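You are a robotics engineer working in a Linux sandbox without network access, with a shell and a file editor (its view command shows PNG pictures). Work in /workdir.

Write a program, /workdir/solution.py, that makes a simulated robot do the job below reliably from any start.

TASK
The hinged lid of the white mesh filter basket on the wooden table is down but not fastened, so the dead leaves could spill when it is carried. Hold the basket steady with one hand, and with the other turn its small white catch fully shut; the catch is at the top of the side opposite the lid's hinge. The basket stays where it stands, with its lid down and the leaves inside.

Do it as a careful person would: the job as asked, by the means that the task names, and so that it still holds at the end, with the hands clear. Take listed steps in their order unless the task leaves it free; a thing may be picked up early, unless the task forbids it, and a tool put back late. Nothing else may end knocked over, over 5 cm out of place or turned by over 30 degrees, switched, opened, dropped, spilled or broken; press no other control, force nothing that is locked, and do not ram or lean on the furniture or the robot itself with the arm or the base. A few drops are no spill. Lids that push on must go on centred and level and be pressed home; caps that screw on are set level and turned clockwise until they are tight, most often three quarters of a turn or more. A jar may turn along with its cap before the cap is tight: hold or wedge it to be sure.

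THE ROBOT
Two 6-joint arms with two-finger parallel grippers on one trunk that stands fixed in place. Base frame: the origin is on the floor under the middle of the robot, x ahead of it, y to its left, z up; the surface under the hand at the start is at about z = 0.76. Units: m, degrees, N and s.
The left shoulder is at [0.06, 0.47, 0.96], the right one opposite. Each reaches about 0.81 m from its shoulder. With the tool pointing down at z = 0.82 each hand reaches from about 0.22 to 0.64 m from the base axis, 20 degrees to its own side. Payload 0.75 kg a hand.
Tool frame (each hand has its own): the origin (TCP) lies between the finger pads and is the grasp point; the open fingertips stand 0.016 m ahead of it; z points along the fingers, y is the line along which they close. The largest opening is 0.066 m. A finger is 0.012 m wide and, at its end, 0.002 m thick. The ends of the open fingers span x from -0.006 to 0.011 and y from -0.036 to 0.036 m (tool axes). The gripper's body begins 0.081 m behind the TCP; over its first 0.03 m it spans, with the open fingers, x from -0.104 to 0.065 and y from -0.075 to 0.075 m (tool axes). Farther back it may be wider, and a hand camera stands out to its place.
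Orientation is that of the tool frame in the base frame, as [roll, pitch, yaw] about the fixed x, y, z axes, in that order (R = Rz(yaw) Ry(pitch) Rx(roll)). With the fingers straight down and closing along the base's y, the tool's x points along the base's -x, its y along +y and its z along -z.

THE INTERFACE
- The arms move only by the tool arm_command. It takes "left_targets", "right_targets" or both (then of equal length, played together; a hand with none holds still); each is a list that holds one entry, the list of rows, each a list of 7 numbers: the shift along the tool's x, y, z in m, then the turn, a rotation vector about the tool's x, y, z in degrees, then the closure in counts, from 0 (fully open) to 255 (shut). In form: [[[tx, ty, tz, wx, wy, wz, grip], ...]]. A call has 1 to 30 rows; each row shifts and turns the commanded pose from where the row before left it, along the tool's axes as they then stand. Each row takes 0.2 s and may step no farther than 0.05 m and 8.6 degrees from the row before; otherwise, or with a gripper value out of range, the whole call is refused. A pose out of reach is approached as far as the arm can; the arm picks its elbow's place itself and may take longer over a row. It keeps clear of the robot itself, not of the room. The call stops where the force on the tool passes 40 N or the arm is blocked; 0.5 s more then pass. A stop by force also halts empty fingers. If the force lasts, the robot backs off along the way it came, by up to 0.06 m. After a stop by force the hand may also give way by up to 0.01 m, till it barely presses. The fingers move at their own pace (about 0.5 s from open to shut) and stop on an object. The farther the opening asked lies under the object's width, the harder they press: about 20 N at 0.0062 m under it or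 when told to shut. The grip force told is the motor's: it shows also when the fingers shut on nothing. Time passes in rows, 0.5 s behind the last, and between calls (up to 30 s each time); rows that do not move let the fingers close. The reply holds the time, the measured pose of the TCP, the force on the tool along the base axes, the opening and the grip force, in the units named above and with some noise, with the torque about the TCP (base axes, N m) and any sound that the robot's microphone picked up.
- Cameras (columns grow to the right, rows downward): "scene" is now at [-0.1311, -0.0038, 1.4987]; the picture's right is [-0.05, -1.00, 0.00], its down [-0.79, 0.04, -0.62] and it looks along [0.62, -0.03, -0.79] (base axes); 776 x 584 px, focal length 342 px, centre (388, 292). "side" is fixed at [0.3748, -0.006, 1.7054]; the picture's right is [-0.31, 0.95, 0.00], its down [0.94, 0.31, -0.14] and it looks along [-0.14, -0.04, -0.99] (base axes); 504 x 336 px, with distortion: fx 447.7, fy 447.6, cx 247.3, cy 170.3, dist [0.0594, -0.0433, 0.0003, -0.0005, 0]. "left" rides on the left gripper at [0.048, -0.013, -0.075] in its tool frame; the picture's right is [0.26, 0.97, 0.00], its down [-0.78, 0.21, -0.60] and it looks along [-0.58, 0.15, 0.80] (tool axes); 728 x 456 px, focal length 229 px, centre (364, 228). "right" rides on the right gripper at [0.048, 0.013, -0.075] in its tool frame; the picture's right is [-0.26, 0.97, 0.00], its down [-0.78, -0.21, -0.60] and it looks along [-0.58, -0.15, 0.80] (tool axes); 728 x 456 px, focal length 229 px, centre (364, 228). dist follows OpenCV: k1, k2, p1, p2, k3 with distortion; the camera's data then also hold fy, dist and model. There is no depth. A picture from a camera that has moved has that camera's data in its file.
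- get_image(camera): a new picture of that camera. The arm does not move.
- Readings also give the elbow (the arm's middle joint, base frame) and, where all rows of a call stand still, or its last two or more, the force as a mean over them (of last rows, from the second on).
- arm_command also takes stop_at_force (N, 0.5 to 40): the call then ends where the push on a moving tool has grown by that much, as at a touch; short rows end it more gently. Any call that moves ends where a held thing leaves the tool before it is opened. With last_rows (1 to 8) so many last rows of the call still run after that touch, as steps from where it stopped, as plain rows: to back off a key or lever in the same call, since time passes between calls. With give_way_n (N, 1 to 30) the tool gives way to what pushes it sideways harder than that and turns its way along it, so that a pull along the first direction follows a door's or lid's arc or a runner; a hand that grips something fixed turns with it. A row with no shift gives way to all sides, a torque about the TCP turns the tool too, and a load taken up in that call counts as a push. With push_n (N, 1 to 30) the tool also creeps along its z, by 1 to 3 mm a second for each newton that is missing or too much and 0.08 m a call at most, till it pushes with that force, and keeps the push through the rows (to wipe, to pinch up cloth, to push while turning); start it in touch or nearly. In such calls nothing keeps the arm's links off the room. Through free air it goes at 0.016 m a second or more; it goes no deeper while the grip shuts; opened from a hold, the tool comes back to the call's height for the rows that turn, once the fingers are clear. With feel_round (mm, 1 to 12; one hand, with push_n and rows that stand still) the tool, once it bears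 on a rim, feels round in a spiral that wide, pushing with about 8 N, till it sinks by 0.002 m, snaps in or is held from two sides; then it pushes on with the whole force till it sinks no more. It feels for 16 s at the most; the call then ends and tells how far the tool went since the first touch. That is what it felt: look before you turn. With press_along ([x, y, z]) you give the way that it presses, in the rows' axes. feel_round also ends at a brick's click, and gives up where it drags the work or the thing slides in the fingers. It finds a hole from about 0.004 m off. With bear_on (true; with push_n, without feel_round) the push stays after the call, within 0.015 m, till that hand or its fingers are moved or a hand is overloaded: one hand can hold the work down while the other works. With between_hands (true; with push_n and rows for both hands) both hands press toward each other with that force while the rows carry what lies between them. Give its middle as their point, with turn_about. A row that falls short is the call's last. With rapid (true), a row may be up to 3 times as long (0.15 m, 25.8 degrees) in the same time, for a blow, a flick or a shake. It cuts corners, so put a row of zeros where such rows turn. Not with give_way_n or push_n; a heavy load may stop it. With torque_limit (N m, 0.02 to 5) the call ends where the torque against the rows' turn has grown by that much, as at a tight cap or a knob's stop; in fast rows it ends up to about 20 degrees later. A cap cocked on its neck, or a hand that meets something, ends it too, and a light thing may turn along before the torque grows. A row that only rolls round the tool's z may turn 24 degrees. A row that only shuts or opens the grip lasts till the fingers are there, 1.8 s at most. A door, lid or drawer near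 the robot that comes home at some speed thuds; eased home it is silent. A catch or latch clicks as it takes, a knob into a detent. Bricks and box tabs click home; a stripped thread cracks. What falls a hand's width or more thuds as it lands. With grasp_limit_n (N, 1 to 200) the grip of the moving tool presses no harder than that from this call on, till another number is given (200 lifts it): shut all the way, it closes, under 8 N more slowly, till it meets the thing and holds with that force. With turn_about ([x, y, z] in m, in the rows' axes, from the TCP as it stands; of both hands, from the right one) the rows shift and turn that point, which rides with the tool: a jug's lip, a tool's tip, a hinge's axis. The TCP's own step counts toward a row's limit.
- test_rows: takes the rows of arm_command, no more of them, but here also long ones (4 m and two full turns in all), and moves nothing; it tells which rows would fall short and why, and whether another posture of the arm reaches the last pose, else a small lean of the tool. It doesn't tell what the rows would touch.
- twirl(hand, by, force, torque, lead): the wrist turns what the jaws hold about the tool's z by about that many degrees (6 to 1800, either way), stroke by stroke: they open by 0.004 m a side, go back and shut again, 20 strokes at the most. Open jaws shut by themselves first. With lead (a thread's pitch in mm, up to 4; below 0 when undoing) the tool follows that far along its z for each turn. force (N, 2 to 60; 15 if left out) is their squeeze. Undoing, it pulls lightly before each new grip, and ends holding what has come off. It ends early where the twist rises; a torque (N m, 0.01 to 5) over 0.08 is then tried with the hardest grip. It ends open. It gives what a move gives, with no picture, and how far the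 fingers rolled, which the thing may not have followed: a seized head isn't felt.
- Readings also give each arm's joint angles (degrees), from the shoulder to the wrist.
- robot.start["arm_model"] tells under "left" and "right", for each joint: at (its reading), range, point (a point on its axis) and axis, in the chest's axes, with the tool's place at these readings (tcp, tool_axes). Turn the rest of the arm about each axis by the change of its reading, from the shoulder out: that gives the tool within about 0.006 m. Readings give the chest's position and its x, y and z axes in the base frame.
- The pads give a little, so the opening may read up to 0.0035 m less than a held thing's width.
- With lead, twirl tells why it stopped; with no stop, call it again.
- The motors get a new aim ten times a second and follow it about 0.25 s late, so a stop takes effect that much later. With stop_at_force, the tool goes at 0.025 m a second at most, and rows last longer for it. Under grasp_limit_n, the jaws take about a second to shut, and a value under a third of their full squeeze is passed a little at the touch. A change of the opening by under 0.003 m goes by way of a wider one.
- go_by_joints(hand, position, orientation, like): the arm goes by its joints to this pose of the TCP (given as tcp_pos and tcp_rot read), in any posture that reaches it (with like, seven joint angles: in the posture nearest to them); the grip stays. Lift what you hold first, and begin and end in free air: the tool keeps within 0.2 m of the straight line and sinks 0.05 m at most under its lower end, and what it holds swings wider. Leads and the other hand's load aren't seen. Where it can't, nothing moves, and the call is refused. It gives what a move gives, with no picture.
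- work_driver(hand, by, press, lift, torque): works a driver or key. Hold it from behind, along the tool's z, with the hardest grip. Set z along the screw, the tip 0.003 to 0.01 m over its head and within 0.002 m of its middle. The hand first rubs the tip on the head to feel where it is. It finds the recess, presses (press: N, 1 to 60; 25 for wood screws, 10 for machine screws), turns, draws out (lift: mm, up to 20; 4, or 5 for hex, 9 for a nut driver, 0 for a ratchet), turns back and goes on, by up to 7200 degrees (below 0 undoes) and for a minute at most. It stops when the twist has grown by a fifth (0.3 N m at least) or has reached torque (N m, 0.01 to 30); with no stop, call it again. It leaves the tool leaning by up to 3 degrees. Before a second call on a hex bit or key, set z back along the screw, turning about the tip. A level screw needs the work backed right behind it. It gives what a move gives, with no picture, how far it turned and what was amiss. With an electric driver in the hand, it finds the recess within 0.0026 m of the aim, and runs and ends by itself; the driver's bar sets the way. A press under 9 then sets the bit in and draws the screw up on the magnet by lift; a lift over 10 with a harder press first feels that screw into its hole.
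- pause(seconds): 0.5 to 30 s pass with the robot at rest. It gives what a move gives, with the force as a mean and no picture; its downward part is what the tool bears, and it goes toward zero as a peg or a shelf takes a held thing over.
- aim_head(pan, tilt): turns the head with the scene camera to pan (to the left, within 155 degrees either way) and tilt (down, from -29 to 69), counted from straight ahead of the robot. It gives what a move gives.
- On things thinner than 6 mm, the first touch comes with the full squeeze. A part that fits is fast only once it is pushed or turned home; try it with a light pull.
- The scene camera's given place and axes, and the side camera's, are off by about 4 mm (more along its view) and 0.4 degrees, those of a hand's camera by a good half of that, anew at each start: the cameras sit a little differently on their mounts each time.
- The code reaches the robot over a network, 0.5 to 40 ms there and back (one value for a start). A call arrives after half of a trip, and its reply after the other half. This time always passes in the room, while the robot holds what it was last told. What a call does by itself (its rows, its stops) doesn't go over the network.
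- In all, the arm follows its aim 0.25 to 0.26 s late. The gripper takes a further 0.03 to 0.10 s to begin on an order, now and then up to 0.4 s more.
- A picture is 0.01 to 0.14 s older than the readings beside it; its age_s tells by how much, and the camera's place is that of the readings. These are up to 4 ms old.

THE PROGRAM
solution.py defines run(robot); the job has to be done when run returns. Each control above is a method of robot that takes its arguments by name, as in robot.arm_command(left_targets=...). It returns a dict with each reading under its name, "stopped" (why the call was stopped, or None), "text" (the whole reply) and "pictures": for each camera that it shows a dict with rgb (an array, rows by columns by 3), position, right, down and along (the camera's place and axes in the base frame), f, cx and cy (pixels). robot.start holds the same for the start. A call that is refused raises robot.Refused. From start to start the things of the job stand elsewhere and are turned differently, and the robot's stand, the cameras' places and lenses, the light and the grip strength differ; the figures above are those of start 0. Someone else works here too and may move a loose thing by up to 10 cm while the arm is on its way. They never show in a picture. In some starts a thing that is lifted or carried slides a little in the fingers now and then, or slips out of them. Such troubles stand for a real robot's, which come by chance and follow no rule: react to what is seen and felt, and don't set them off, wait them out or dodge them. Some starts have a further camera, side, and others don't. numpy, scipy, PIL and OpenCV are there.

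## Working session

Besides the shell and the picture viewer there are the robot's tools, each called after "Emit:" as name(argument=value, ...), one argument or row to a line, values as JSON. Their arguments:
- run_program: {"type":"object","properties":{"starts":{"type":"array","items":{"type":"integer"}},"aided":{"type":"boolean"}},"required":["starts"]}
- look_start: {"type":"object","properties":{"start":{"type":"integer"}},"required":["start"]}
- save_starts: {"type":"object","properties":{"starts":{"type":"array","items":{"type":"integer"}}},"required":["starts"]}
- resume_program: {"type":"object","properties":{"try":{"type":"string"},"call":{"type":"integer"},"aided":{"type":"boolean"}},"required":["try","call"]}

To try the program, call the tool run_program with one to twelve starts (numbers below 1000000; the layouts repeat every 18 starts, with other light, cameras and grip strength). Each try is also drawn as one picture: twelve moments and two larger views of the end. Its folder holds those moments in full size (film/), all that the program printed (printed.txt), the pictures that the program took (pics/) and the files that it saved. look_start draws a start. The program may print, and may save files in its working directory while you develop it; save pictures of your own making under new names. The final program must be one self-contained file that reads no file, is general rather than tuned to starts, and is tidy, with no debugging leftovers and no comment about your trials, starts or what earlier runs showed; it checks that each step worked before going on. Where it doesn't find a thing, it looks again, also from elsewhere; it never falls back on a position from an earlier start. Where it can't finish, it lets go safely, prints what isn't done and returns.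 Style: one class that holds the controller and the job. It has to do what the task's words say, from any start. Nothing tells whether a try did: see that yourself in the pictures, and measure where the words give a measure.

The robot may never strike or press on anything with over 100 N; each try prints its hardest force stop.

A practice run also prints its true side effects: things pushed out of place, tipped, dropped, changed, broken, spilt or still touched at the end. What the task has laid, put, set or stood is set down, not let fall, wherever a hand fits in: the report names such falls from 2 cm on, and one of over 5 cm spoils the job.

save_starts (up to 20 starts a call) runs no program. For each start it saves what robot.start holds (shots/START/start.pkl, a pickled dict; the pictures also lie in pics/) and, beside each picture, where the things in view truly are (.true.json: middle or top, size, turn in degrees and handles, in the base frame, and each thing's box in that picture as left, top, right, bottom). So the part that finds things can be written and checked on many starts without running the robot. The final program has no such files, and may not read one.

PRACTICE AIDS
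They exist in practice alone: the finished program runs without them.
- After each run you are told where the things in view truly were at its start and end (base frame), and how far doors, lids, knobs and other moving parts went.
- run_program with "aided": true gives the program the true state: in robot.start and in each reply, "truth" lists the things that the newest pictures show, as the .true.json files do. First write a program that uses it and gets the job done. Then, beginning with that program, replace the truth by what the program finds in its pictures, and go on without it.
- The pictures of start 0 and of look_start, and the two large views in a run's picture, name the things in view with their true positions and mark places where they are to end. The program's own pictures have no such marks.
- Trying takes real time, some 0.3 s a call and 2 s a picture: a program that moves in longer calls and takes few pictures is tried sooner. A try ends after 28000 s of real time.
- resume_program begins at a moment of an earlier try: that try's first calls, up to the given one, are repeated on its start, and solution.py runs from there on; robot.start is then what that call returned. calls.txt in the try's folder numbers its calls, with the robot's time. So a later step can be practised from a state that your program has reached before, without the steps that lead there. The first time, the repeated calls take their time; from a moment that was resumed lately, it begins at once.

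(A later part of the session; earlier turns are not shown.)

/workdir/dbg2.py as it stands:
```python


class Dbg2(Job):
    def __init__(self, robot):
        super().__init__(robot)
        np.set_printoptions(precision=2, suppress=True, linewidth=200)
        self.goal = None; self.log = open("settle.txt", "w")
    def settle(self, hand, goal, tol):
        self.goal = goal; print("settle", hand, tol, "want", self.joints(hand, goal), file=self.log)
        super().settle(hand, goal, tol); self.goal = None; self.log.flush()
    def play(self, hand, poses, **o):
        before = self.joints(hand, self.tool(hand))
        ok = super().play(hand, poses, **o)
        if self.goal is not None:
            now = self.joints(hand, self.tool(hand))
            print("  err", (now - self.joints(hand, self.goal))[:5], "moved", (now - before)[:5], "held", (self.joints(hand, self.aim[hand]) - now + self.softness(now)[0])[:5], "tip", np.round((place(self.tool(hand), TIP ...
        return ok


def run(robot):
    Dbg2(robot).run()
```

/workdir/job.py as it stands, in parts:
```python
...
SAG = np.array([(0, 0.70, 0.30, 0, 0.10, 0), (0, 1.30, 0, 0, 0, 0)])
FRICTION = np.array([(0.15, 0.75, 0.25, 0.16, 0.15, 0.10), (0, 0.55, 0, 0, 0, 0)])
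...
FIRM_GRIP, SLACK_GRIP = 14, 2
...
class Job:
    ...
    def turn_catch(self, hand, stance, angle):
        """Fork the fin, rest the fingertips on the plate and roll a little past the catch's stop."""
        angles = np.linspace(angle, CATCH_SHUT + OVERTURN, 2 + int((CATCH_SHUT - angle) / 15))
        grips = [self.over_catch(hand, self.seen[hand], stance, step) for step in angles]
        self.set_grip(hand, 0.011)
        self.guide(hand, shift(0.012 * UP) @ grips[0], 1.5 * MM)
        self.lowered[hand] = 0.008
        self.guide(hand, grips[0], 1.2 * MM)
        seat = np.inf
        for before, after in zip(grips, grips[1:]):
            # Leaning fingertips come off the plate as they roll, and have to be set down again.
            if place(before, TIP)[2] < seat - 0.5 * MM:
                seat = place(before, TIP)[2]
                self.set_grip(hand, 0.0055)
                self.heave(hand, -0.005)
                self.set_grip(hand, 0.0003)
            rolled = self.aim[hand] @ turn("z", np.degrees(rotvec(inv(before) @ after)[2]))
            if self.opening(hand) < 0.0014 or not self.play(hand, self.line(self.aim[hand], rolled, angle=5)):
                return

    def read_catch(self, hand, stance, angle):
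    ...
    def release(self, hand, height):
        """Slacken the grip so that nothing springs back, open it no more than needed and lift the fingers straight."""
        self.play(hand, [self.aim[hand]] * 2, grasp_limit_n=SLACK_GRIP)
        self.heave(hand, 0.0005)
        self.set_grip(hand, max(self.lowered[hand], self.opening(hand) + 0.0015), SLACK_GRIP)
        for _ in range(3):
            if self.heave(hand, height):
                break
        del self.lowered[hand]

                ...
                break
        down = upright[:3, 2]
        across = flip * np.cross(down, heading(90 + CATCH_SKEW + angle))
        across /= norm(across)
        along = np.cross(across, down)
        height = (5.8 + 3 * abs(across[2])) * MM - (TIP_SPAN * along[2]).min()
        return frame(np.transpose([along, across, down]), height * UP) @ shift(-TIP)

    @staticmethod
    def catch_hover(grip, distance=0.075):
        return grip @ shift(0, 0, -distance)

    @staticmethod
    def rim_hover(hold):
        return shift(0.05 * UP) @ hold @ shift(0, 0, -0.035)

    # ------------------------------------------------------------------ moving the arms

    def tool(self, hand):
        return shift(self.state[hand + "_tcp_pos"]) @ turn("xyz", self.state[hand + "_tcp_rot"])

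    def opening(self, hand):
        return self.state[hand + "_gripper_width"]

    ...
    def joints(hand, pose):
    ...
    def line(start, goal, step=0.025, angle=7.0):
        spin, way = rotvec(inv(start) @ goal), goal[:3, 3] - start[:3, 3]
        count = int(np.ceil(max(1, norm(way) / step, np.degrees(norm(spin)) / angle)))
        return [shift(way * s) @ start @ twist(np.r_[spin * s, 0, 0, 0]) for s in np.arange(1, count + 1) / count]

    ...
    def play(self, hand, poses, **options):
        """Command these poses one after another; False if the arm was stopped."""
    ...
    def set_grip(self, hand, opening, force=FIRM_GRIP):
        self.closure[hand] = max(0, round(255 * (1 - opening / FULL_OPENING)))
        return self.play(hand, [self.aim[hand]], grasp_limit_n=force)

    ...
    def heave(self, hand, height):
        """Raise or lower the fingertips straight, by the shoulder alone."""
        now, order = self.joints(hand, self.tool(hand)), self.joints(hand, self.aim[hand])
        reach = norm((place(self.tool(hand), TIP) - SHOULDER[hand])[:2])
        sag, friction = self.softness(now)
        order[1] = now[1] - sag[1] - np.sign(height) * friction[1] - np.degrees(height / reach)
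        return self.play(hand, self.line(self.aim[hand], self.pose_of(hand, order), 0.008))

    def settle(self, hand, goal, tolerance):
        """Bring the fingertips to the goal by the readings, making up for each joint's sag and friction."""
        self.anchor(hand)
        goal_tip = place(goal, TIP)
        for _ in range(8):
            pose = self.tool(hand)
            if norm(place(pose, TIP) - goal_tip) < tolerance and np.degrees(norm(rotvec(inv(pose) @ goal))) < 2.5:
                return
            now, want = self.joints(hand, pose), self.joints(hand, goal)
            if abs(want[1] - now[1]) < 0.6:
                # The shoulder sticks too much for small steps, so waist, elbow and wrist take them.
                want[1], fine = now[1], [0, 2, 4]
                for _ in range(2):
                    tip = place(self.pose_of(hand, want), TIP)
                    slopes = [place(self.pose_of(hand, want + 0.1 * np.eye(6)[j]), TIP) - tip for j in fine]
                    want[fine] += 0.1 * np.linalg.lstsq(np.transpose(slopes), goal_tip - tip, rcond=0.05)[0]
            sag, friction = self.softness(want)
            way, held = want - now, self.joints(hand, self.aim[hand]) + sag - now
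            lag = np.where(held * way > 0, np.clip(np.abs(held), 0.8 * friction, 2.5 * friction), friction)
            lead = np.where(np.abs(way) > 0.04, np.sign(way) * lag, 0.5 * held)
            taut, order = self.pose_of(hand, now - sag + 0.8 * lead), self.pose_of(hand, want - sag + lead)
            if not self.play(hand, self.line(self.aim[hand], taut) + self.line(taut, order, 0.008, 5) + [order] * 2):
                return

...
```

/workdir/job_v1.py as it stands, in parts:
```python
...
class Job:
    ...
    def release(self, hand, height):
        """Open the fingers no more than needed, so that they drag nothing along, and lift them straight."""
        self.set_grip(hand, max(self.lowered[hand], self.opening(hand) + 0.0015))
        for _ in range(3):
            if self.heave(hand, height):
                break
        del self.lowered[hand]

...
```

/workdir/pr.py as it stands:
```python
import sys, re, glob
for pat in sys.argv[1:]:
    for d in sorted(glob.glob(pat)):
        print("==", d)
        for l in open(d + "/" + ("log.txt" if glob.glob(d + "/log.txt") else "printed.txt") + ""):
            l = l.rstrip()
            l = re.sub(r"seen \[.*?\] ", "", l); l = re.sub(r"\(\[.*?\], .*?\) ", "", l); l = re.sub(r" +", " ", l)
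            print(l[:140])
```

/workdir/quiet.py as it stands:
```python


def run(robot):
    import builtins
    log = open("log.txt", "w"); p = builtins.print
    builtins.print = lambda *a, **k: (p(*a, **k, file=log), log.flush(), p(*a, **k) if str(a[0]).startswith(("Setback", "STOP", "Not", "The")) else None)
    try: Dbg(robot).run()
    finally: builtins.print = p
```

```bash
cd /workdir && python pr.py 'runs/028_start*' | grep -E "==|grip [0-9]+ |done|ease|STOP|ANGLE" | grep -vE "w (1[5-9]|2[0-9]|3[0-9]|4[0-9])\." | cut -c1-120
```

```text
== runs/028_start13
ANGLE 0 0.92 CATCH 0.0
grip 14 l n1 203/204 tip [ 0.2 -0.3 9.7] lean 31 lat -26 yaw 0.5 bend 35 w 5.8 F 0 CATCH 6.2
grip 15 l n2 201/204 tip [-0.4 -0.8 9.5] lean 32 lat -26 yaw 0.4 bend 35 w 3.7 F 14 CATCH 6.7
grip 16 l n2 163/165 tip [ 0.3 -1. 10.2] lean 32 lat -29 yaw 14.9 bend 35 w 12.7 F 0 CATCH 19.6
done 22 l n5 203/230 tip [-0.4 -0.5 7.5] lean 32 lat -15 yaw 104.6 bend 34 w 5.1 F 4 CATCH 90.0
ease 23 l n1 213/236 tip [-0.5 -0.4 8.8] lean 32 lat -14 yaw 104.2 bend 34 w 4.6 F 1 CATCH 90.0
grip 24 l n1 226/246 tip [-0.6 1. 14.3] lean 32 lat -14 yaw 104.5 bend 35 w 8.7 F 0 CATCH 90.0
ANGLE 89 0.72 CATCH 90.0
== runs/028_start31
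ANGLE 1 0.89 CATCH 0.0
grip 11 l n1 197/206 tip [ 0.5 -0.7 9.9] lean 33 lat -27 yaw 0.9 bend 37 w 5.8 F 0 CATCH 6.2
grip 12 l n2 196/206 tip [-0.2 -0.4 9.4] lean 33 lat -27 yaw 1.1 bend 36 w 3.8 F 14 CATCH 4.9
ANGLE 35 0.76 CATCH 36.9
STOP stopped in row 1 (left hand): the held thing left the tool; the commanded pose is now the measured one
ANGLE 40 0.74 CATCH 41.0
done 33 l n5 224/238 tip [-0.2 -0.4 7.8] lean 33 lat -16 yaw 104.4 bend 34 w 5.3 F 4 CATCH 90.0
ease 34 l n1 226/241 tip [-0.1 -0.4 7.5] lean 33 lat -16 yaw 103.5 bend 35 w 5.4 F 4 CATCH 90.0
grip 35 l n1 226/239 tip [-0. -0.4 7.6] lean 33 lat -16 yaw 103.6 bend 35 w 6.6 F 0 CATCH 90.0
ANGLE 90 0.74 CATCH 90.0
STOP stopped in row 2 (right hand): the held thing left the tool; the commanded pose is now the measured one
ease 38 r n1 318/345 tip [-120.7 103.6 -4.3] lean 38 lat -36 yaw 88.1 bend 113 w 12.2 F 2 CATCH 90.0
== runs/028_start67
ANGLE 1 0.90 CATCH 0.0
grip 10 l n1 187/193 tip [ 1.1 -0.7 9.9] lean 32 lat -27 yaw 1.3 bend 37 w 7.3 F 0 CATCH 6.5
grip 11 l n2 193/193 tip [-0.2 -1. 9.6] lean 33 lat -27 yaw 1.3 bend 37 w 3.9 F 13 CATCH 6.1
done 16 l n5 200/222 tip [-0.8 -0.5 8.8] lean 33 lat -15 yaw 104.3 bend 36 w 4.4 F 4 CATCH 90.0
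ease 17 l n1 203/227 tip [-0.9 -0.4 9. ] lean 33 lat -15 yaw 104.0 bend 37 w 4.4 F 3 CATCH 90.0
grip 18 l n1 207/228 tip [-0.5 -0.3 10.8] lean 33 lat -15 yaw 104.1 bend 37 w 7.5 F 0 CATCH 90.0
ANGLE 89 0.73 CATCH 90.0
== runs/028_start8
ANGLE 0 0.66 CATCH 0.0
grip 11 r n1 185/214 tip [ 0.9 -0.7 10.2] lean 29 lat 16 yaw 0.3 bend 35 w 6.6 F 0 CATCH -0.0
grip 12 r n2 189/213 tip [ 0.3 -0.5 10.2] lean 29 lat 17 yaw 0.5 bend 36 w 3.8 F 13 CATCH -0.0
grip 13 r n7 111/116 tip [ 0.2 -0.8 5.8] lean 29 lat -24 yaw 89.3 bend 36 w 7.9 F 21 CATCH 90.0
grip 14 r n2 111/116 tip [ 0.2 -0.8 5.8] lean 28 lat -24 yaw 89.3 bend 36 w 7.9 F 21 CATCH 90.0
done 15 r n2 147/148 tip [ 1.7 -1.4 5.7] lean 28 lat -27 yaw 103.7 bend 35 w 10.7 F 4 CATCH 90.0
ease 16 r n1 115/118 tip [ 2.1 -1.5 9.9] lean 29 lat -27 yaw 104.4 bend 35 w 3.7 F 1 CATCH 90.0
grip 17 r n1 137/140 tip [ 2.9 -2.6 10.8] lean 29 lat -27 yaw 104.0 bend 35 w 7.5 F 0 CATCH 90.0
ANGLE 90 0.57 CATCH 90.0
```

```bash
cd /workdir && python pr.py 'runs/028_start31' | sed -n 12,48p | cut -c1-120;  python pr.py 'runs/028_start13' | sed -n 14,28p | cut -c1-120; python pr.py 'runs/028_start67' | sed -n 14,22p | cut -c1-120
```

```text
 8 l n3 215/215 tip [ 1.7 0.6 21.8] lean 32 lat -26 yaw 1.0 bend 35 w 10.8 F 0 CATCH 0.0
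 9 l n2 233/234 tip [ 0. 0.4 20.6] lean 32 lat -27 yaw 1.1 bend 34 w 10.8 F 0 CATCH 0.0
 10 l n4 199/207 tip [-0.2 -0.2 10.1] lean 33 lat -27 yaw 0.9 bend 37 w 10.8 F 0 CATCH 0.1
grip 11 l n1 197/206 tip [ 0.5 -0.7 9.9] lean 33 lat -27 yaw 0.9 bend 37 w 5.8 F 0 CATCH 6.2
grip 12 l n2 196/206 tip [-0.2 -0.4 9.4] lean 33 lat -27 yaw 1.1 bend 36 w 3.8 F 14 CATCH 4.9
grip 13 l n2 171/172 tip [-1. -0.9 11.4] lean 33 lat -32 yaw 18.1 bend 37 w 6.6 F 0 CATCH 24.1
grip 14 l n2 170/172 tip [-0.1 0. 9.1] lean 33 lat -31 yaw 18.5 bend 37 w 3.9 F 14 CATCH 21.5
grip 15 l n2 179/183 tip [0.4 1.4 9.9] lean 33 lat -33 yaw 35.9 bend 37 w 6.3 F 0 CATCH 39.1
grip 16 l n2 185/192 tip [ 0.4 1.4 10.9] lean 33 lat -33 yaw 36.5 bend 37 w 0.0 F 6 CATCH 36.0
done 17 l n1 187/192 tip [ 0.4 1.4 10.9] lean 33 lat -33 yaw 36.5 bend 37 w 0.0 F 6 CATCH 36.2
ease 18 l n1 182/191 tip [1.8 3.5 9.9] lean 32 lat -32 yaw 36.1 bend 37 w 0.0 F 2 CATCH 36.9
grip 19 l n1 180/184 tip [ 1.8 3.3 10.3] lean 32 lat -32 yaw 36.1 bend 37 w 8.1 F 0 CATCH 36.9
 20 l n3 280/281 tip [22.9 23.6 53.7] lean 32 lat -21 yaw 90.8 bend 43 w 30.0 F 0 CATCH 36.9
ANGLE 35 0.76 CATCH 36.9
 21 l n4 177/181 tip [ 0.4 -0.4 20.4] lean 33 lat -33 yaw 34.8 bend 34 w 11.0 F 0 CATCH 36.9
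 22 l n6 176/179 tip [ 0.5 -0.3 8.1] lean 33 lat -33 yaw 35.0 bend 37 w 11.0 F 0 CATCH 36.8
grip 23 l n1 174/181 tip [ 0.2 -0.5 8. ] lean 33 lat -33 yaw 35.0 bend 37 w 6.2 F 0 CATCH 37.3
STOP stopped in row 1 (left hand): the held thing left the tool; the commanded pose is now the measured one
grip 24 l n2 189/194 tip [ 1.1 0.8 10.6] lean 34 lat -33 yaw 36.2 bend 36 w 0.0 F 26 CATCH 41.1
done 25 l n1 191/194 tip [ 1.1 0.8 10.6] lean 34 lat -33 yaw 36.2 bend 36 w 0.0 F 26 CATCH 41.1
ease 26 l n1 194/197 tip [ 0.9 1. 28.7] lean 35 lat -35 yaw 36.1 bend 36 w 0.0 F 26 CATCH 41.0
grip 27 l n1 185/190 tip [ 0.5 0.7 30.5] lean 35 lat -35 yaw 36.1 bend 36 w 7.9 F 0 CATCH 41.0
 28 l n3 282/287 tip [22.1 24.1 55.4] lean 32 lat -22 yaw 91.0 bend 42 w 30.0 F 0 CATCH 41.0
ANGLE 40 0.74 CATCH 41.0
 29 l n2 187/191 tip [ 1. 0.3 19. ] lean 32 lat -32 yaw 39.9 bend 32 w 11.0 F 0 CATCH 41.0
 30 l n4 179/186 tip [ 0.3 -0.3 7.2] lean 33 lat -33 yaw 39.9 bend 35 w 11.0 F 0 CATCH 41.0
grip 31 l n1 183/190 tip [ 0.4 -0.1 7.9] lean 33 lat -33 yaw 40.4 bend 35 w 6.0 F 1 CATCH 40.9
grip 32 l n2 188/192 tip [-0.1 -0.4 8.1] lean 33 lat -33 yaw 40.4 bend 35 w 4.2 F 14 CATCH 40.8
done 33 l n5 224/238 tip [-0.2 -0.4 7.8] lean 33 lat -16 yaw 104.4 bend 34 w 5.3 F 4 CATCH 90.0
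ease 34 l n1 226/241 tip [-0.1 -0.4 7.5] lean 33 lat -16 yaw 103.5 bend 35 w 5.4 F 4 CATCH 90.0
grip 35 l n1 226/239 tip [-0. -0.4 7.6] lean 33 lat -16 yaw 103.6 bend 35 w 6.6 F 0 CATCH 90.0
 36 l n3 306/309 tip [20.7 19.2 55.9] lean 34 lat -23 yaw 89.6 bend 43 w 30.0 F 0 CATCH 90.0
ANGLE 90 0.74 CATCH 90.0
done 37 r n1 309/337 tip [-121.9 101.2 -11.9] lean 37 lat -35 yaw 89.1 bend 113 w 16.8 F 5 CATCH 90.0
STOP stopped in row 2 (right hand): the held thing left the tool; the commanded pose is now the measured one
ease 38 r n1 318/345 tip [-120.7 103.6 -4.3] lean 38 lat -36 yaw 88.1 bend 113 w 12.2 F 2 CATCH 90.0
grip 39 r n1 357/376 tip [-120.7 104.8 -5.2] lean 38 lat -36 yaw 87.9 bend 113 w 44.0 F 0 CATCH 90.0
 10 l n8 229/233 tip [-0.6 0.3 24.5] lean 31 lat -25 yaw 0.0 bend 32 w 10.6 F 0 CATCH 0.0
 11 l n8 230/233 tip [-0.4 -0.8 23.9] lean 31 lat -25 yaw -0.2 bend 32 w 10.6 F 0 CATCH 0.0
 12 l n6 227/227 tip [ 0.6 -0.1 21. ] lean 31 lat -25 yaw 0.2 bend 33 w 10.6 F 0 CATCH 0.0
 13 l n8 201/203 tip [ 0.6 -0.5 9.2] lean 31 lat -25 yaw 0.4 bend 35 w 10.6 F 0 CATCH 2.1
grip 14 l n1 203/204 tip [ 0.2 -0.3 9.7] lean 31 lat -26 yaw 0.5 bend 35 w 5.8 F 0 CATCH 6.2
grip 15 l n2 201/204 tip [-0.4 -0.8 9.5] lean 32 lat -26 yaw 0.4 bend 35 w 3.7 F 14 CATCH 6.7
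grip 16 l n2 163/165 tip [ 0.3 -1. 10.2] lean 32 lat -29 yaw 14.9 bend 35 w 12.7 F 0 CATCH 19.6
grip 17 l n2 161/168 tip [-0.4 -1.1 8.6] lean 32 lat -30 yaw 15.7 bend 35 w 3.9 F 14 CATCH 19.9
grip 18 l n2 165/171 tip [-0.2 -0.4 9.1] lean 31 lat -31 yaw 30.6 bend 34 w 4.3 F 0 CATCH 32.9
grip 19 l n2 160/170 tip [-0.6 -0.8 7.4] lean 32 lat -31 yaw 30.5 bend 35 w 4.2 F 14 CATCH 32.1
grip 20 l n2 172/185 tip [-0.3 0.3 7. ] lean 32 lat -31 yaw 44.9 bend 35 w 11.3 F 1 CATCH 44.1
grip 21 l n2 177/194 tip [-0.3 -1. 7.3] lean 31 lat -31 yaw 45.0 bend 34 w 4.0 F 14 CATCH 44.2
done 22 l n5 203/230 tip [-0.4 -0.5 7.5] lean 32 lat -15 yaw 104.6 bend 34 w 5.1 F 4 CATCH 90.0
ease 23 l n1 213/236 tip [-0.5 -0.4 8.8] lean 32 lat -14 yaw 104.2 bend 34 w 4.6 F 1 CATCH 90.0
grip 24 l n1 226/246 tip [-0.6 1. 14.3] lean 32 lat -14 yaw 104.5 bend 35 w 8.7 F 0 CATCH 90.0
grip 10 l n1 187/193 tip [ 1.1 -0.7 9.9] lean 32 lat -27 yaw 1.3 bend 37 w 7.3 F 0 CATCH 6.5
grip 11 l n2 193/193 tip [-0.2 -1. 9.6] lean 33 lat -27 yaw 1.3 bend 37 w 3.9 F 13 CATCH 6.1
grip 12 l n2 156/159 tip [-0. -0.8 10.2] lean 33 lat -31 yaw 18.7 bend 36 w 8.3 F 0 CATCH 22.7
grip 13 l n2 155/160 tip [-0.3 -0.7 9. ] lean 33 lat -31 yaw 18.8 bend 36 w 3.8 F 14 CATCH 22.3
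grip 14 l n2 168/172 tip [-0.5 -0.3 9.1] lean 33 lat -33 yaw 35.6 bend 36 w 12.7 F 2 CATCH 36.3
grip 15 l n2 169/174 tip [-0.7 -0.4 8. ] lean 33 lat -33 yaw 36.2 bend 36 w 4.1 F 13 CATCH 36.8
done 16 l n5 200/222 tip [-0.8 -0.5 8.8] lean 33 lat -15 yaw 104.3 bend 36 w 4.4 F 4 CATCH 90.0
ease 17 l n1 203/227 tip [-0.9 -0.4 9. ] lean 33 lat -15 yaw 104.0 bend 37 w 4.4 F 3 CATCH 90.0
grip 18 l n1 207/228 tip [-0.5 -0.3 10.8] lean 33 lat -15 yaw 104.1 bend 37 w 7.5 F 0 CATCH 90.0
```

```bash
cd /workdir && python - <<'EOF'
s = open("job.py").read()
def rep(a, b):
    global s
    assert s.count(a) == 1, (s.count(a), a)
    s = s.replace(a, b)
rep('''                self.set_grip(hand, 0.0003)
''', '''                self.set_grip(hand, 0.0013)
''')
rep('''            if self.opening(hand) < 0.0014 or not self.play(hand, self.line(self.aim[hand], rolled, angle=5)):
                return
''', '''            if self.opening(hand) < 0.002 or not self.play(hand, self.line(self.aim[hand], rolled, angle=5)):
                break
        # The catch springs back from its stop unless the squeeze and the push are taken off first.
        self.play(hand, [self.aim[hand]] * 2, grasp_limit_n=SLACK_GRIP)
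        self.heave(hand, 0.0005)
''')
rep('''        """Slacken the grip so that nothing springs back, open it no more than needed and lift the fingers straight."""
        self.play(hand, [self.aim[hand]] * 2, grasp_limit_n=SLACK_GRIP)
        self.heave(hand, 0.0005)
''', '''        """Open the fingers no more than needed, so that they drag nothing along, and lift them straight."""
''')
rep('''    @staticmethod
    def softness(joints):
        load = np.array([1, np.sin(np.radians(joints[1]))])
        return load @ SAG, load @ FRICTION
''', '''    def softness(self, hand, joints):
        """Each joint's sag and friction. A commanded pose that was reset to the measured one has the sag in it."""
        load = np.array([1, np.sin(np.radians(joints[1]))])
        return load @ SAG * (hand not in self.adrift), load @ FRICTION
''')
rep("self.softness(now)", "self.softness(hand, now)")
rep("self.softness(want)", "self.softness(hand, want)")
open("job.py", "w").write(s)
EOF
sed -i 's/self.softness(now)/self.softness(hand, now)/' dbg2.py
cat job.py dbg.py quiet.py > solution.py; python -c "import ast;ast.parse(open('/workdir/solution.py').read())"
```

```text
(no output)
```

Emit:
run_program(
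  starts=[13,31,67,8,10],
  aided=true,
)

```text
start 13: the program ran to its end; ended at 115 s after 84 calls; force stops 0; side effects: none; picture: runs/029_start13/film.png
truly, at the start (base frame, m): filter basket middle [0.471, -0.142, 0.839], turned 84.0 degrees; filter basket catch middle [0.471, -0.057, 0.921], turned to 0.0 degrees (shut 90.0, open 0.0); filter basket lid middle [0.469, -0.143, 0.91], turned to -0.0 degrees (shut 0.0, open 120.0); dead leaf middle [0.433, -0.173, 0.771], turned 124.0 degrees; dead leaf middle [0.419, -0.108, 0.771], turned 34.0 degrees; dead leaf middle [0.498, -0.169, 0.771], turned 74.0 degrees; dead leaf middle [0.533, -0.176, 0.771], turned 104.0 degrees; dead leaf middle [0.508, -0.105, 0.771], turned 96.0 degrees; dead leaf middle [0.542, -0.109, 0.771], turned 69.0 degrees; rear right guide roller middle [0.587, -0.317, 0.788], turned to -0.0 degrees (shut 0.0, open 360.0); rear right wheel middle [0.672, -0.316, 0.835], turned to -0.0 degrees (shut 0.0, open 360.0); cleaner hood middle [0.66, -0.495, 0.998], turned to 80.0 degrees (shut 0.0, open 100.0)
truly, at the end (base frame, m): filter basket middle [0.47, -0.144, 0.839], turned 83.0 degrees; filter basket catch middle [0.475, -0.062, 0.921], turned to 90.0 degrees (shut 90.0, open 0.0); filter basket lid middle [0.468, -0.145, 0.91], turned to -0.0 degrees (shut 0.0, open 120.0); dead leaf middle [0.432, -0.173, 0.771], turned 123.0 degrees; spray bottle trigger middle [0.403, 0.636, 0.985], turned to -0.0 degrees (shut 0.0, open 20.0); large o-ring middle [0.36, 0.48, 0.762], turned 90.0 degrees; dead leaf middle [0.419, -0.108, 0.771], turned 33.0 degrees; dead leaf middle [0.497, -0.171, 0.771], turned 73.0 degrees; dead leaf middle [0.532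, -0.178, 0.771], turned 104.0 degrees; rear right guide roller middle [0.587, -0.317, 0.788], turned to -0.0 degrees (shut 0.0, open 360.0); dead leaf middle [0.508, -0.107, 0.771], turned 95.0 degrees; right hood latch middle [0.7, -0.386, 1.106], turned to 0.0 degrees (shut 90.0, open 0.0); cleaner hood middle [0.66, -0.495, 0.998], turned to 80.0 degrees (shut 0.0, open 100.0); small o-ring middle [0.42, 0.56, 0.762], turned 90.0 degrees; dead leaf middle [0.541, -0.11, 0.771], turned 69.0 degrees; control box middle [0.59, 0.5, 0.843], turned 90.0 degrees
truly, parts that move: filter basket catch turns from 90 (shut) to 0 (open) degrees: 0 at the start, 0 to 90 on the way, 90 at the end; filter basket lid turns from 0 (shut) to 120 (open) degrees: -0 at the start, -0 to -0 on the way, -0 at the end; rear right guide roller turns from 0 (shut) to 360 (open) degrees: -0 at the start, -0 to -0 on the way, -0 at the end; rear right wheel turns from 0 (shut) to 360 (open) degrees: -0 at the start, -0 to -0 on the way, -0 at the end; cleaner hood turns from 0 (shut) to 100 (open) degrees: 80 at the start, 80 to 80 on the way, 80 at the end; power switch turns from -14 (shut) to 14 (open) degrees: -14 at the start, -14 to -14 on the way, -14 at the end; spray bottle trigger turns from 0 (shut) to 20 (open) degrees: -0 at the start, -0 to -0 on the way, -0 at the end; right hood latch turns from 90 (shut) to 0 (open) degrees: 0 at the start, 0 to 0 on the way, 0 at the end
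The catch is shut and the basket stands 2 mm from where it was found.

start 31: the program ran to its end; ended at 124 s after 94 calls; force stops 0; side effects: none; picture: runs/029_start31/film.png
truly, at the start (base frame, m): filter basket middle [0.471, -0.142, 0.839], turned 84.0 degrees; filter basket catch middle [0.471, -0.057, 0.921], turned to 0.0 degrees (shut 90.0, open 0.0); filter basket lid middle [0.469, -0.143, 0.91], turned to -0.0 degrees (shut 0.0, open 120.0); dead leaf middle [0.433, -0.173, 0.771], turned 124.0 degrees; dead leaf middle [0.419, -0.108, 0.771], turned 34.0 degrees; dead leaf middle [0.498, -0.169, 0.771], turned 74.0 degrees; dead leaf middle [0.533, -0.176, 0.771], turned 104.0 degrees; dead leaf middle [0.508, -0.105, 0.771], turned 96.0 degrees; dead leaf middle [0.542, -0.109, 0.771], turned 69.0 degrees; rear right guide roller middle [0.587, -0.317, 0.788], turned to -0.0 degrees (shut 0.0, open 360.0); rear right wheel middle [0.672, -0.316, 0.835], turned to -0.0 degrees (shut 0.0, open 360.0); cleaner hood middle [0.66, -0.495, 0.998], turned to 80.0 degrees (shut 0.0, open 100.0)
truly, at the end (base frame, m): filter basket middle [0.472, -0.142, 0.839], turned 84.0 degrees; filter basket catch middle [0.475, -0.06, 0.921], turned to 90.0 degrees (shut 90.0, open 0.0); filter basket lid middle [0.469, -0.143, 0.91], turned to -0.0 degrees (shut 0.0, open 120.0); dead leaf middle [0.433, -0.172, 0.771], turned 124.0 degrees; spray bottle trigger middle [0.403, 0.636, 0.985], turned to -0.0 degrees (shut 0.0, open 20.0); large o-ring middle [0.36, 0.48, 0.762], turned 90.0 degrees; dead leaf middle [0.42, -0.107, 0.771], turned 34.0 degrees; dead leaf middle [0.499, -0.168, 0.771], turned 75.0 degrees;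 dead leaf middle [0.534, -0.176, 0.771], turned 104.0 degrees; rear right guide roller middle [0.587, -0.317, 0.788], turned to -0.0 degrees (shut 0.0, open 360.0); right hood latch middle [0.7, -0.386, 1.106], turned to 0.0 degrees (shut 90.0, open 0.0); dead leaf middle [0.509, -0.105, 0.771], turned 96.0 degrees; cleaner hood middle [0.66, -0.495, 0.998], turned to 80.0 degrees (shut 0.0, open 100.0); small o-ring middle [0.42, 0.56, 0.762], turned 90.0 degrees; control box middle [0.59, 0.5, 0.843], turned 90.0 degrees; dead leaf middle [0.543, -0.108, 0.771], turned 69.0 degrees
truly, parts that move: filter basket catch turns from 90 (shut) to 0 (open) degrees: 0 at the start, 0 to 90 on the way, 90 at the end; filter basket lid turns from 0 (shut) to 120 (open) degrees: -0 at the start, -0 to -0 on the way, -0 at the end; rear right guide roller turns from 0 (shut) to 360 (open) degrees: -0 at the start, -0 to -0 on the way, -0 at the end; rear right wheel turns from 0 (shut) to 360 (open) degrees: -0 at the start, -0 to -0 on the way, -0 at the end; cleaner hood turns from 0 (shut) to 100 (open) degrees: 80 at the start, 80 to 80 on the way, 80 at the end; spray bottle trigger turns from 0 (shut) to 20 (open) degrees: -0 at the start, -0 to -0 on the way, -0 at the end; power switch turns from -14 (shut) to 14 (open) degrees: -14 at the start, -14 to -14 on the way, -14 at the end; right hood latch turns from 90 (shut) to 0 (open) degrees: 0 at the start, 0 to 0 on the way, 0 at the end
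STOP stopped in row 5 (left hand): the held thing left the tool; the commanded pose is now the measured one
The catch is shut and the basket stands 1 mm from where it was found.

start 67: the program ran to its end; ended at 110 s after 79 calls; force stops 0; side effects: none; picture: runs/029_start67/film.png
truly, at the start (base frame, m): filter basket middle [0.471, -0.142, 0.839], turned 84.0 degrees; filter basket catch middle [0.471, -0.057, 0.921], turned to 0.0 degrees (shut 90.0, open 0.0); filter basket lid middle [0.469, -0.143, 0.91], turned to -0.0 degrees (shut 0.0, open 120.0); dead leaf middle [0.419, -0.108, 0.771], turned 34.0 degrees; dead leaf middle [0.508, -0.105, 0.771], turned 96.0 degrees; dead leaf middle [0.433, -0.173, 0.771], turned 124.0 degrees; dead leaf middle [0.542, -0.109, 0.771], turned 69.0 degrees; dead leaf middle [0.498, -0.169, 0.771], turned 74.0 degrees; dead leaf middle [0.533, -0.176, 0.771], turned 104.0 degrees; right hood latch middle [0.7, -0.386, 1.106], turned to 0.0 degrees (shut 90.0, open 0.0); rear right guide roller middle [0.587, -0.317, 0.788], turned to -0.0 degrees (shut 0.0, open 360.0)
truly, at the end (base frame, m): filter basket middle [0.469, -0.14, 0.839], turned 85.0 degrees; filter basket catch middle [0.47, -0.058, 0.921], turned to 90.0 degrees (shut 90.0, open 0.0); filter basket lid middle [0.467, -0.141, 0.91], turned to -0.0 degrees (shut 0.0, open 120.0); dead leaf middle [0.431, -0.171, 0.771], turned 125.0 degrees; large o-ring middle [0.36, 0.48, 0.762], turned 90.0 degrees; spray bottle trigger middle [0.403, 0.636, 0.985], turned to -0.0 degrees (shut 0.0, open 20.0); dead leaf middle [0.417, -0.107, 0.771], turned 35.0 degrees; dead leaf middle [0.497, -0.167, 0.771], turned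 75.0 degrees; dead leaf middle [0.531, -0.173, 0.771], turned 105.0 degrees; rear right guide roller middle [0.587, -0.317, 0.788], turned to -0.0 degrees (shut 0.0, open 360.0); right hood latch middle [0.7, -0.386, 1.106], turned to 0.0 degrees (shut 90.0, open 0.0); dead leaf middle [0.505, -0.102, 0.771], turned 97.0 degrees; cleaner hood middle [0.66, -0.495, 0.998], turned to 80.0 degrees (shut 0.0, open 100.0); small o-ring middle [0.42, 0.56, 0.762], turned 90.0 degrees; dead leaf middle [0.539, -0.105, 0.771], turned 70.0 degrees; control box middle [0.59, 0.5, 0.843], turned 90.0 degrees
truly, parts that move: filter basket catch turns from 90 (shut) to 0 (open) degrees: 0 at the start, 0 to 90 on the way, 90 at the end; filter basket lid turns from 0 (shut) to 120 (open) degrees: -0 at the start, -0 to -0 on the way, -0 at the end; right hood latch turns from 90 (shut) to 0 (open) degrees: 0 at the start, 0 to 0 on the way, 0 at the end; rear right guide roller turns from 0 (shut) to 360 (open) degrees: -0 at the start, -0 to -0 on the way, -0 at the end; cleaner hood turns from 0 (shut) to 100 (open) degrees: 80 at the start, 80 to 80 on the way, 80 at the end; rear right wheel turns from 0 (shut) to 360 (open) degrees: -0 at the start, -0 to -0 on the way, -0 at the end; spray bottle trigger turns from 0 (shut) to 20 (open) degrees: -0 at the start, -0 to -0 on the way, -0 at the end; front right wheel turns from 0 (shut) to 360 (open) degrees: -0 at the start, -0 to -0 on the way, -0 at the end
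The catch is shut and the basket stands 3 mm from where it was found.

start 8: the program ran to its end; ended at 119 s after 87 calls; force stops 0; side effects: none; picture: runs/029_start8/film.png
truly, at the start (base frame, m): filter basket middle [0.485, 0.045, 0.839], turned -58.0 degrees; filter basket catch middle [0.537, -0.022, 0.921], turned to 0.0 degrees (shut 90.0, open 0.0); filter basket lid middle [0.486, 0.048, 0.91], turned to -0.0 degrees (shut 0.0, open 120.0); dead leaf middle [0.415, 0.034, 0.771], turned -38.0 degrees; dead leaf middle [0.447, 0.05, 0.771], turned -68.0 degrees; dead leaf middle [0.497, 0.093, 0.771], turned -18.0 degrees; dead leaf middle [0.449, -0.024, 0.771], turned -73.0 degrees; dead leaf middle [0.478, -0.007, 0.771], turned -46.0 degrees; dead leaf middle [0.547, 0.05, 0.771], turned -108.0 degrees
truly, at the end (base frame, m): filter basket middle [0.485, 0.047, 0.839], turned -57.0 degrees; filter basket catch middle [0.534, -0.018, 0.921], turned to 90.0 degrees (shut 90.0, open 0.0); filter basket lid middle [0.486, 0.049, 0.91], turned to -0.0 degrees (shut 0.0, open 120.0); spray bottle trigger middle [0.402, 0.636, 0.985], turned to -0.0 degrees (shut 0.0, open 20.0); large o-ring middle [0.36, 0.48, 0.762], turned 90.0 degrees; rear right guide roller middle [0.587, -0.317, 0.788], turned to -0.0 degrees (shut 0.0, open 360.0); right hood latch middle [0.7, -0.386, 1.106], turned to 0.0 degrees (shut 90.0, open 0.0); cleaner hood middle [0.66, -0.495, 0.998], turned to 80.0 degrees (shut 0.0, open 100.0); dead leaf middle [0.495, 0.095, 0.771], turned -17.0 degrees; dead leaf middle [0.447, 0.05, 0.771], turned -66.0 degrees; dead leaf middle [0.416, 0.034, 0.771], turned -36.0 degrees; small o-ring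 middle [0.42, 0.56, 0.762], turned 90.0 degrees; control box middle [0.59, 0.5, 0.843], turned 90.0 degrees; dead leaf middle [0.451, -0.025, 0.771], turned -72.0 degrees; rear right wheel middle [0.672, -0.315, 0.835], turned to -0.0 degrees (shut 0.0, open 360.0); power switch middle [0.649, 0.422, 0.841], turned to -14.0 degrees (shut -14.0, open 14.0)
truly, parts that move: filter basket catch turns from 90 (shut) to 0 (open) degrees: 0 at the start, 0 to 90 on the way, 90 at the end; filter basket lid turns from 0 (shut) to 120 (open) degrees: -0 at the start, -0 to -0 on the way, -0 at the end; power switch turns from -14 (shut) to 14 (open) degrees: -14 at the start, -14 to -14 on the way, -14 at the end; right hood latch turns from 90 (shut) to 0 (open) degrees: 0 at the start, 0 to 0 on the way, 0 at the end; rear right guide roller turns from 0 (shut) to 360 (open) degrees: -0 at the start, -0 to -0 on the way, -0 at the end; cleaner hood turns from 0 (shut) to 100 (open) degrees: 80 at the start, 80 to 80 on the way, 80 at the end; rear right wheel turns from 0 (shut) to 360 (open) degrees: -0 at the start, -0 to -0 on the way, -0 at the end; spray bottle trigger turns from 0 (shut) to 20 (open) degrees: -0 at the start, -0 to -0 on the way, -0 at the end
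STOP stopped in row 5 (right hand): the held thing left the tool; the commanded pose is now the measured one
The catch is shut and the basket stands 2 mm from where it was found.

start 10: the program ran to its end; ended at 100 s after 73 calls; force stops 0; side effects: none; picture: runs/029_start10/film.png
truly, at the start (base frame, m): filter basket middle [0.421, -0.043, 0.839], turned -90.0 degrees; filter basket catch middle [0.431, -0.128, 0.921], turned to 0.0 degrees (shut 90.0, open 0.0); filter basket lid middle [0.423, -0.042, 0.91], turned to -0.0 degrees (shut 0.0, open 120.0); dead leaf middle [0.356, -0.016, 0.771], turned -70.0 degrees; dead leaf middle [0.391, -0.019, 0.771], turned -100.0 degrees; dead leaf middle [0.456, -0.009, 0.771], turned -50.0 degrees; dead leaf middle [0.354, -0.084, 0.771], turned -105.0 degrees; dead leaf middle [0.388, -0.084, 0.771], turned -78.0 degrees; dead leaf middle [0.476, -0.072, 0.771], turned -140.0 degrees
truly, at the end (base frame, m): filter basket middle [0.422, -0.042, 0.839], turned -89.0 degrees; filter basket catch middle [0.43, -0.124, 0.921], turned to 90.0 degrees (shut 90.0, open 0.0); filter basket lid middle [0.424, -0.041, 0.91], turned to -0.0 degrees (shut 0.0, open 120.0); dead leaf middle [0.356, -0.084, 0.771], turned -104.0 degrees; large o-ring middle [0.41, 0.48, 0.762], turned 90.0 degrees; dead leaf middle [0.39, -0.084, 0.771], turned -77.0 degrees; spray bottle trigger middle [0.453, 0.636, 0.985], turned to -0.0 degrees (shut 0.0, open 20.0); dead leaf middle [0.478, -0.07, 0.771], turned -139.0 degrees; dead leaf middle [0.356, -0.016, 0.771], turned -69.0 degrees; dead leaf middle [0.392, -0.019, 0.771], turned -99.0 degrees; rear right guide roller middle [0.637, -0.317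, 0.788], turned to -0.0 degrees (shut 0.0, open 360.0); small o-ring middle [0.47, 0.56, 0.762], turned 90.0 degrees; dead leaf middle [0.456, -0.007, 0.771], turned -49.0 degrees
truly, parts that move: filter basket catch turns from 90 (shut) to 0 (open) degrees: 0 at the start, 0 to 90 on the way, 90 at the end; filter basket lid turns from 0 (shut) to 120 (open) degrees: -0 at the start, -0 to -0 on the way, -0 at the end; spray bottle trigger turns from 0 (shut) to 20 (open) degrees: -0 at the start, -0 to -0 on the way, -0 at the end; rear right guide roller turns from 0 (shut) to 360 (open) degrees: -0 at the start, -0 to -0 on the way, -0 at the end; rear right wheel turns from 0 (shut) to 360 (open) degrees: -0 at the start, -0 to -0 on the way, -0 at the end; right hood latch turns from 90 (shut) to 0 (open) degrees: 0 at the start, 0 to 0 on the way, 0 at the end
The catch is shut and the basket stands 2 mm from where it was found.
```

```bash
cd /workdir && python pr.py 'runs/029_start*' | grep -E "==|grip [0-9]+ |done|ease|STOP|ANGLE" | grep -vE "w (1[5-9]|2[0-9]|3[0-9]|4[0-9])\." | sed -E 's/ [lr] n[0-9]+ [0-9]+\/[0-9]+//; s/lean [0-9]+ //; s/bend [0-9]+ //' | cut -c1-120
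```

```text
== runs/029_start10
ANGLE 1 0.63 CATCH 0.0
grip 12 tip [-0.6 1.6 7.8] lat 9 yaw 1.0 w 5.8 F 0 CATCH 0.0
grip 13 tip [-0.6 2.6 6.7] lat 9 yaw 1.0 w 3.3 F 10 CATCH 0.5
done 14 tip [-3.6 -0.5 6.4] lat -7 yaw 103.5 w 6.5 F 4 CATCH 90.0
ease 15 tip [-3.5 -0.6 6.5] lat -7 yaw 103.4 w 6.5 F 4 CATCH 90.0
grip 16 tip [-1.1 0.2 7.3] lat -8 yaw 103.1 w 7.1 F 0 CATCH 90.0
ANGLE 91 0.48 CATCH 90.0
== runs/029_start13
ANGLE 1 0.92 CATCH -0.0
grip 12 tip [0.8 0. 9.2] lat -26 yaw 1.2 w 5.8 F 1 CATCH 3.3
grip 13 tip [0. 0.2 9.6] lat -26 yaw 1.3 w 3.7 F 13 CATCH 4.0
done 18 tip [-1.2 -0.4 7.9] lat -15 yaw 104.0 w 4.7 F 4 CATCH 90.0
ease 19 tip [-0.7 -0.3 9.9] lat -15 yaw 103.8 w 3.8 F 1 CATCH 90.0
grip 20 tip [ 1.4 4.1 10.3] lat -15 yaw 105.0 w 6.9 F 0 CATCH 90.0
ANGLE 89 0.75 CATCH 90.0
== runs/029_start31
ANGLE 1 0.88 CATCH 0.0
grip 12 tip [ 1. -0.9 9.8] lat -26 yaw 0.8 w 6.0 F 0 CATCH 0.0
grip 13 tip [ 0.3 -0.6 9.8] lat -26 yaw 0.9 w 3.8 F 14 CATCH 3.5
done 18 tip [ 0.4 -0.3 9.4] lat -15 yaw 103.6 w 4.2 F 4 CATCH 90.0
STOP stopped in row 5 (left hand): the held thing left the tool; the commanded pose is now the measured one
ease 19 tip [ 1.1 0.4 12. ] lat -14 yaw 104.6 w 2.0 F 0 CATCH 90.0
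grip 20 tip [ 1.7 1.6 11.3] lat -14 yaw 104.5 w 7.9 F 0 CATCH 90.0
ANGLE 89 0.72 CATCH 90.0
== runs/029_start67
ANGLE 1 0.88 CATCH 0.0
grip 10 tip [0.2 0.3 9.5] lat -25 yaw 0.7 w 5.3 F 1 CATCH 4.2
grip 11 tip [-0.4 0. 9.2] lat -26 yaw 0.6 w 3.7 F 14 CATCH 5.4
done 16 tip [-2.3 -0.7 6.4] lat -15 yaw 103.0 w 5.3 F 4 CATCH 90.0
ease 17 tip [-2. -0.7 6.5] lat -15 yaw 102.8 w 5.3 F 4 CATCH 90.0
grip 18 tip [-1.8 -1.2 6.7] lat -15 yaw 102.8 w 9.0 F 0 CATCH 90.0
ANGLE 90 0.70 CATCH 90.0
== runs/029_start8
ANGLE 0 0.63 CATCH 0.0
grip 11 tip [ 0.5 -0.1 10.4] lat 17 yaw -0.2 w 6.1 F 0 CATCH -0.0
grip 12 tip [ 0.5 0. 10.3] lat 17 yaw 0.1 w 3.5 F 17 CATCH -0.0
grip 13 tip [-1.4 -0. 8.9] lat -25 yaw 88.9 w 6.0 F 0 CATCH 87.9
grip 14 tip [-1.1 -0.3 8.8] lat -25 yaw 88.9 w 4.0 F 14 CATCH 90.0
done 15 tip [-1.6 -1.5 9. ] lat -28 yaw 103.7 w 5.0 F 4 CATCH 90.0
STOP stopped in row 5 (right hand): the held thing left the tool; the commanded pose is now the measured one
ease 16 tip [-1.1 -2.1 13.3] lat -28 yaw 103.7 w 1.9 F 0 CATCH 90.0
grip 17 tip [-0.7 -4.3 13.8] lat -28 yaw 103.5 w 8.1 F 0 CATCH 90.0
ANGLE 91 0.54 CATCH 90.0
```

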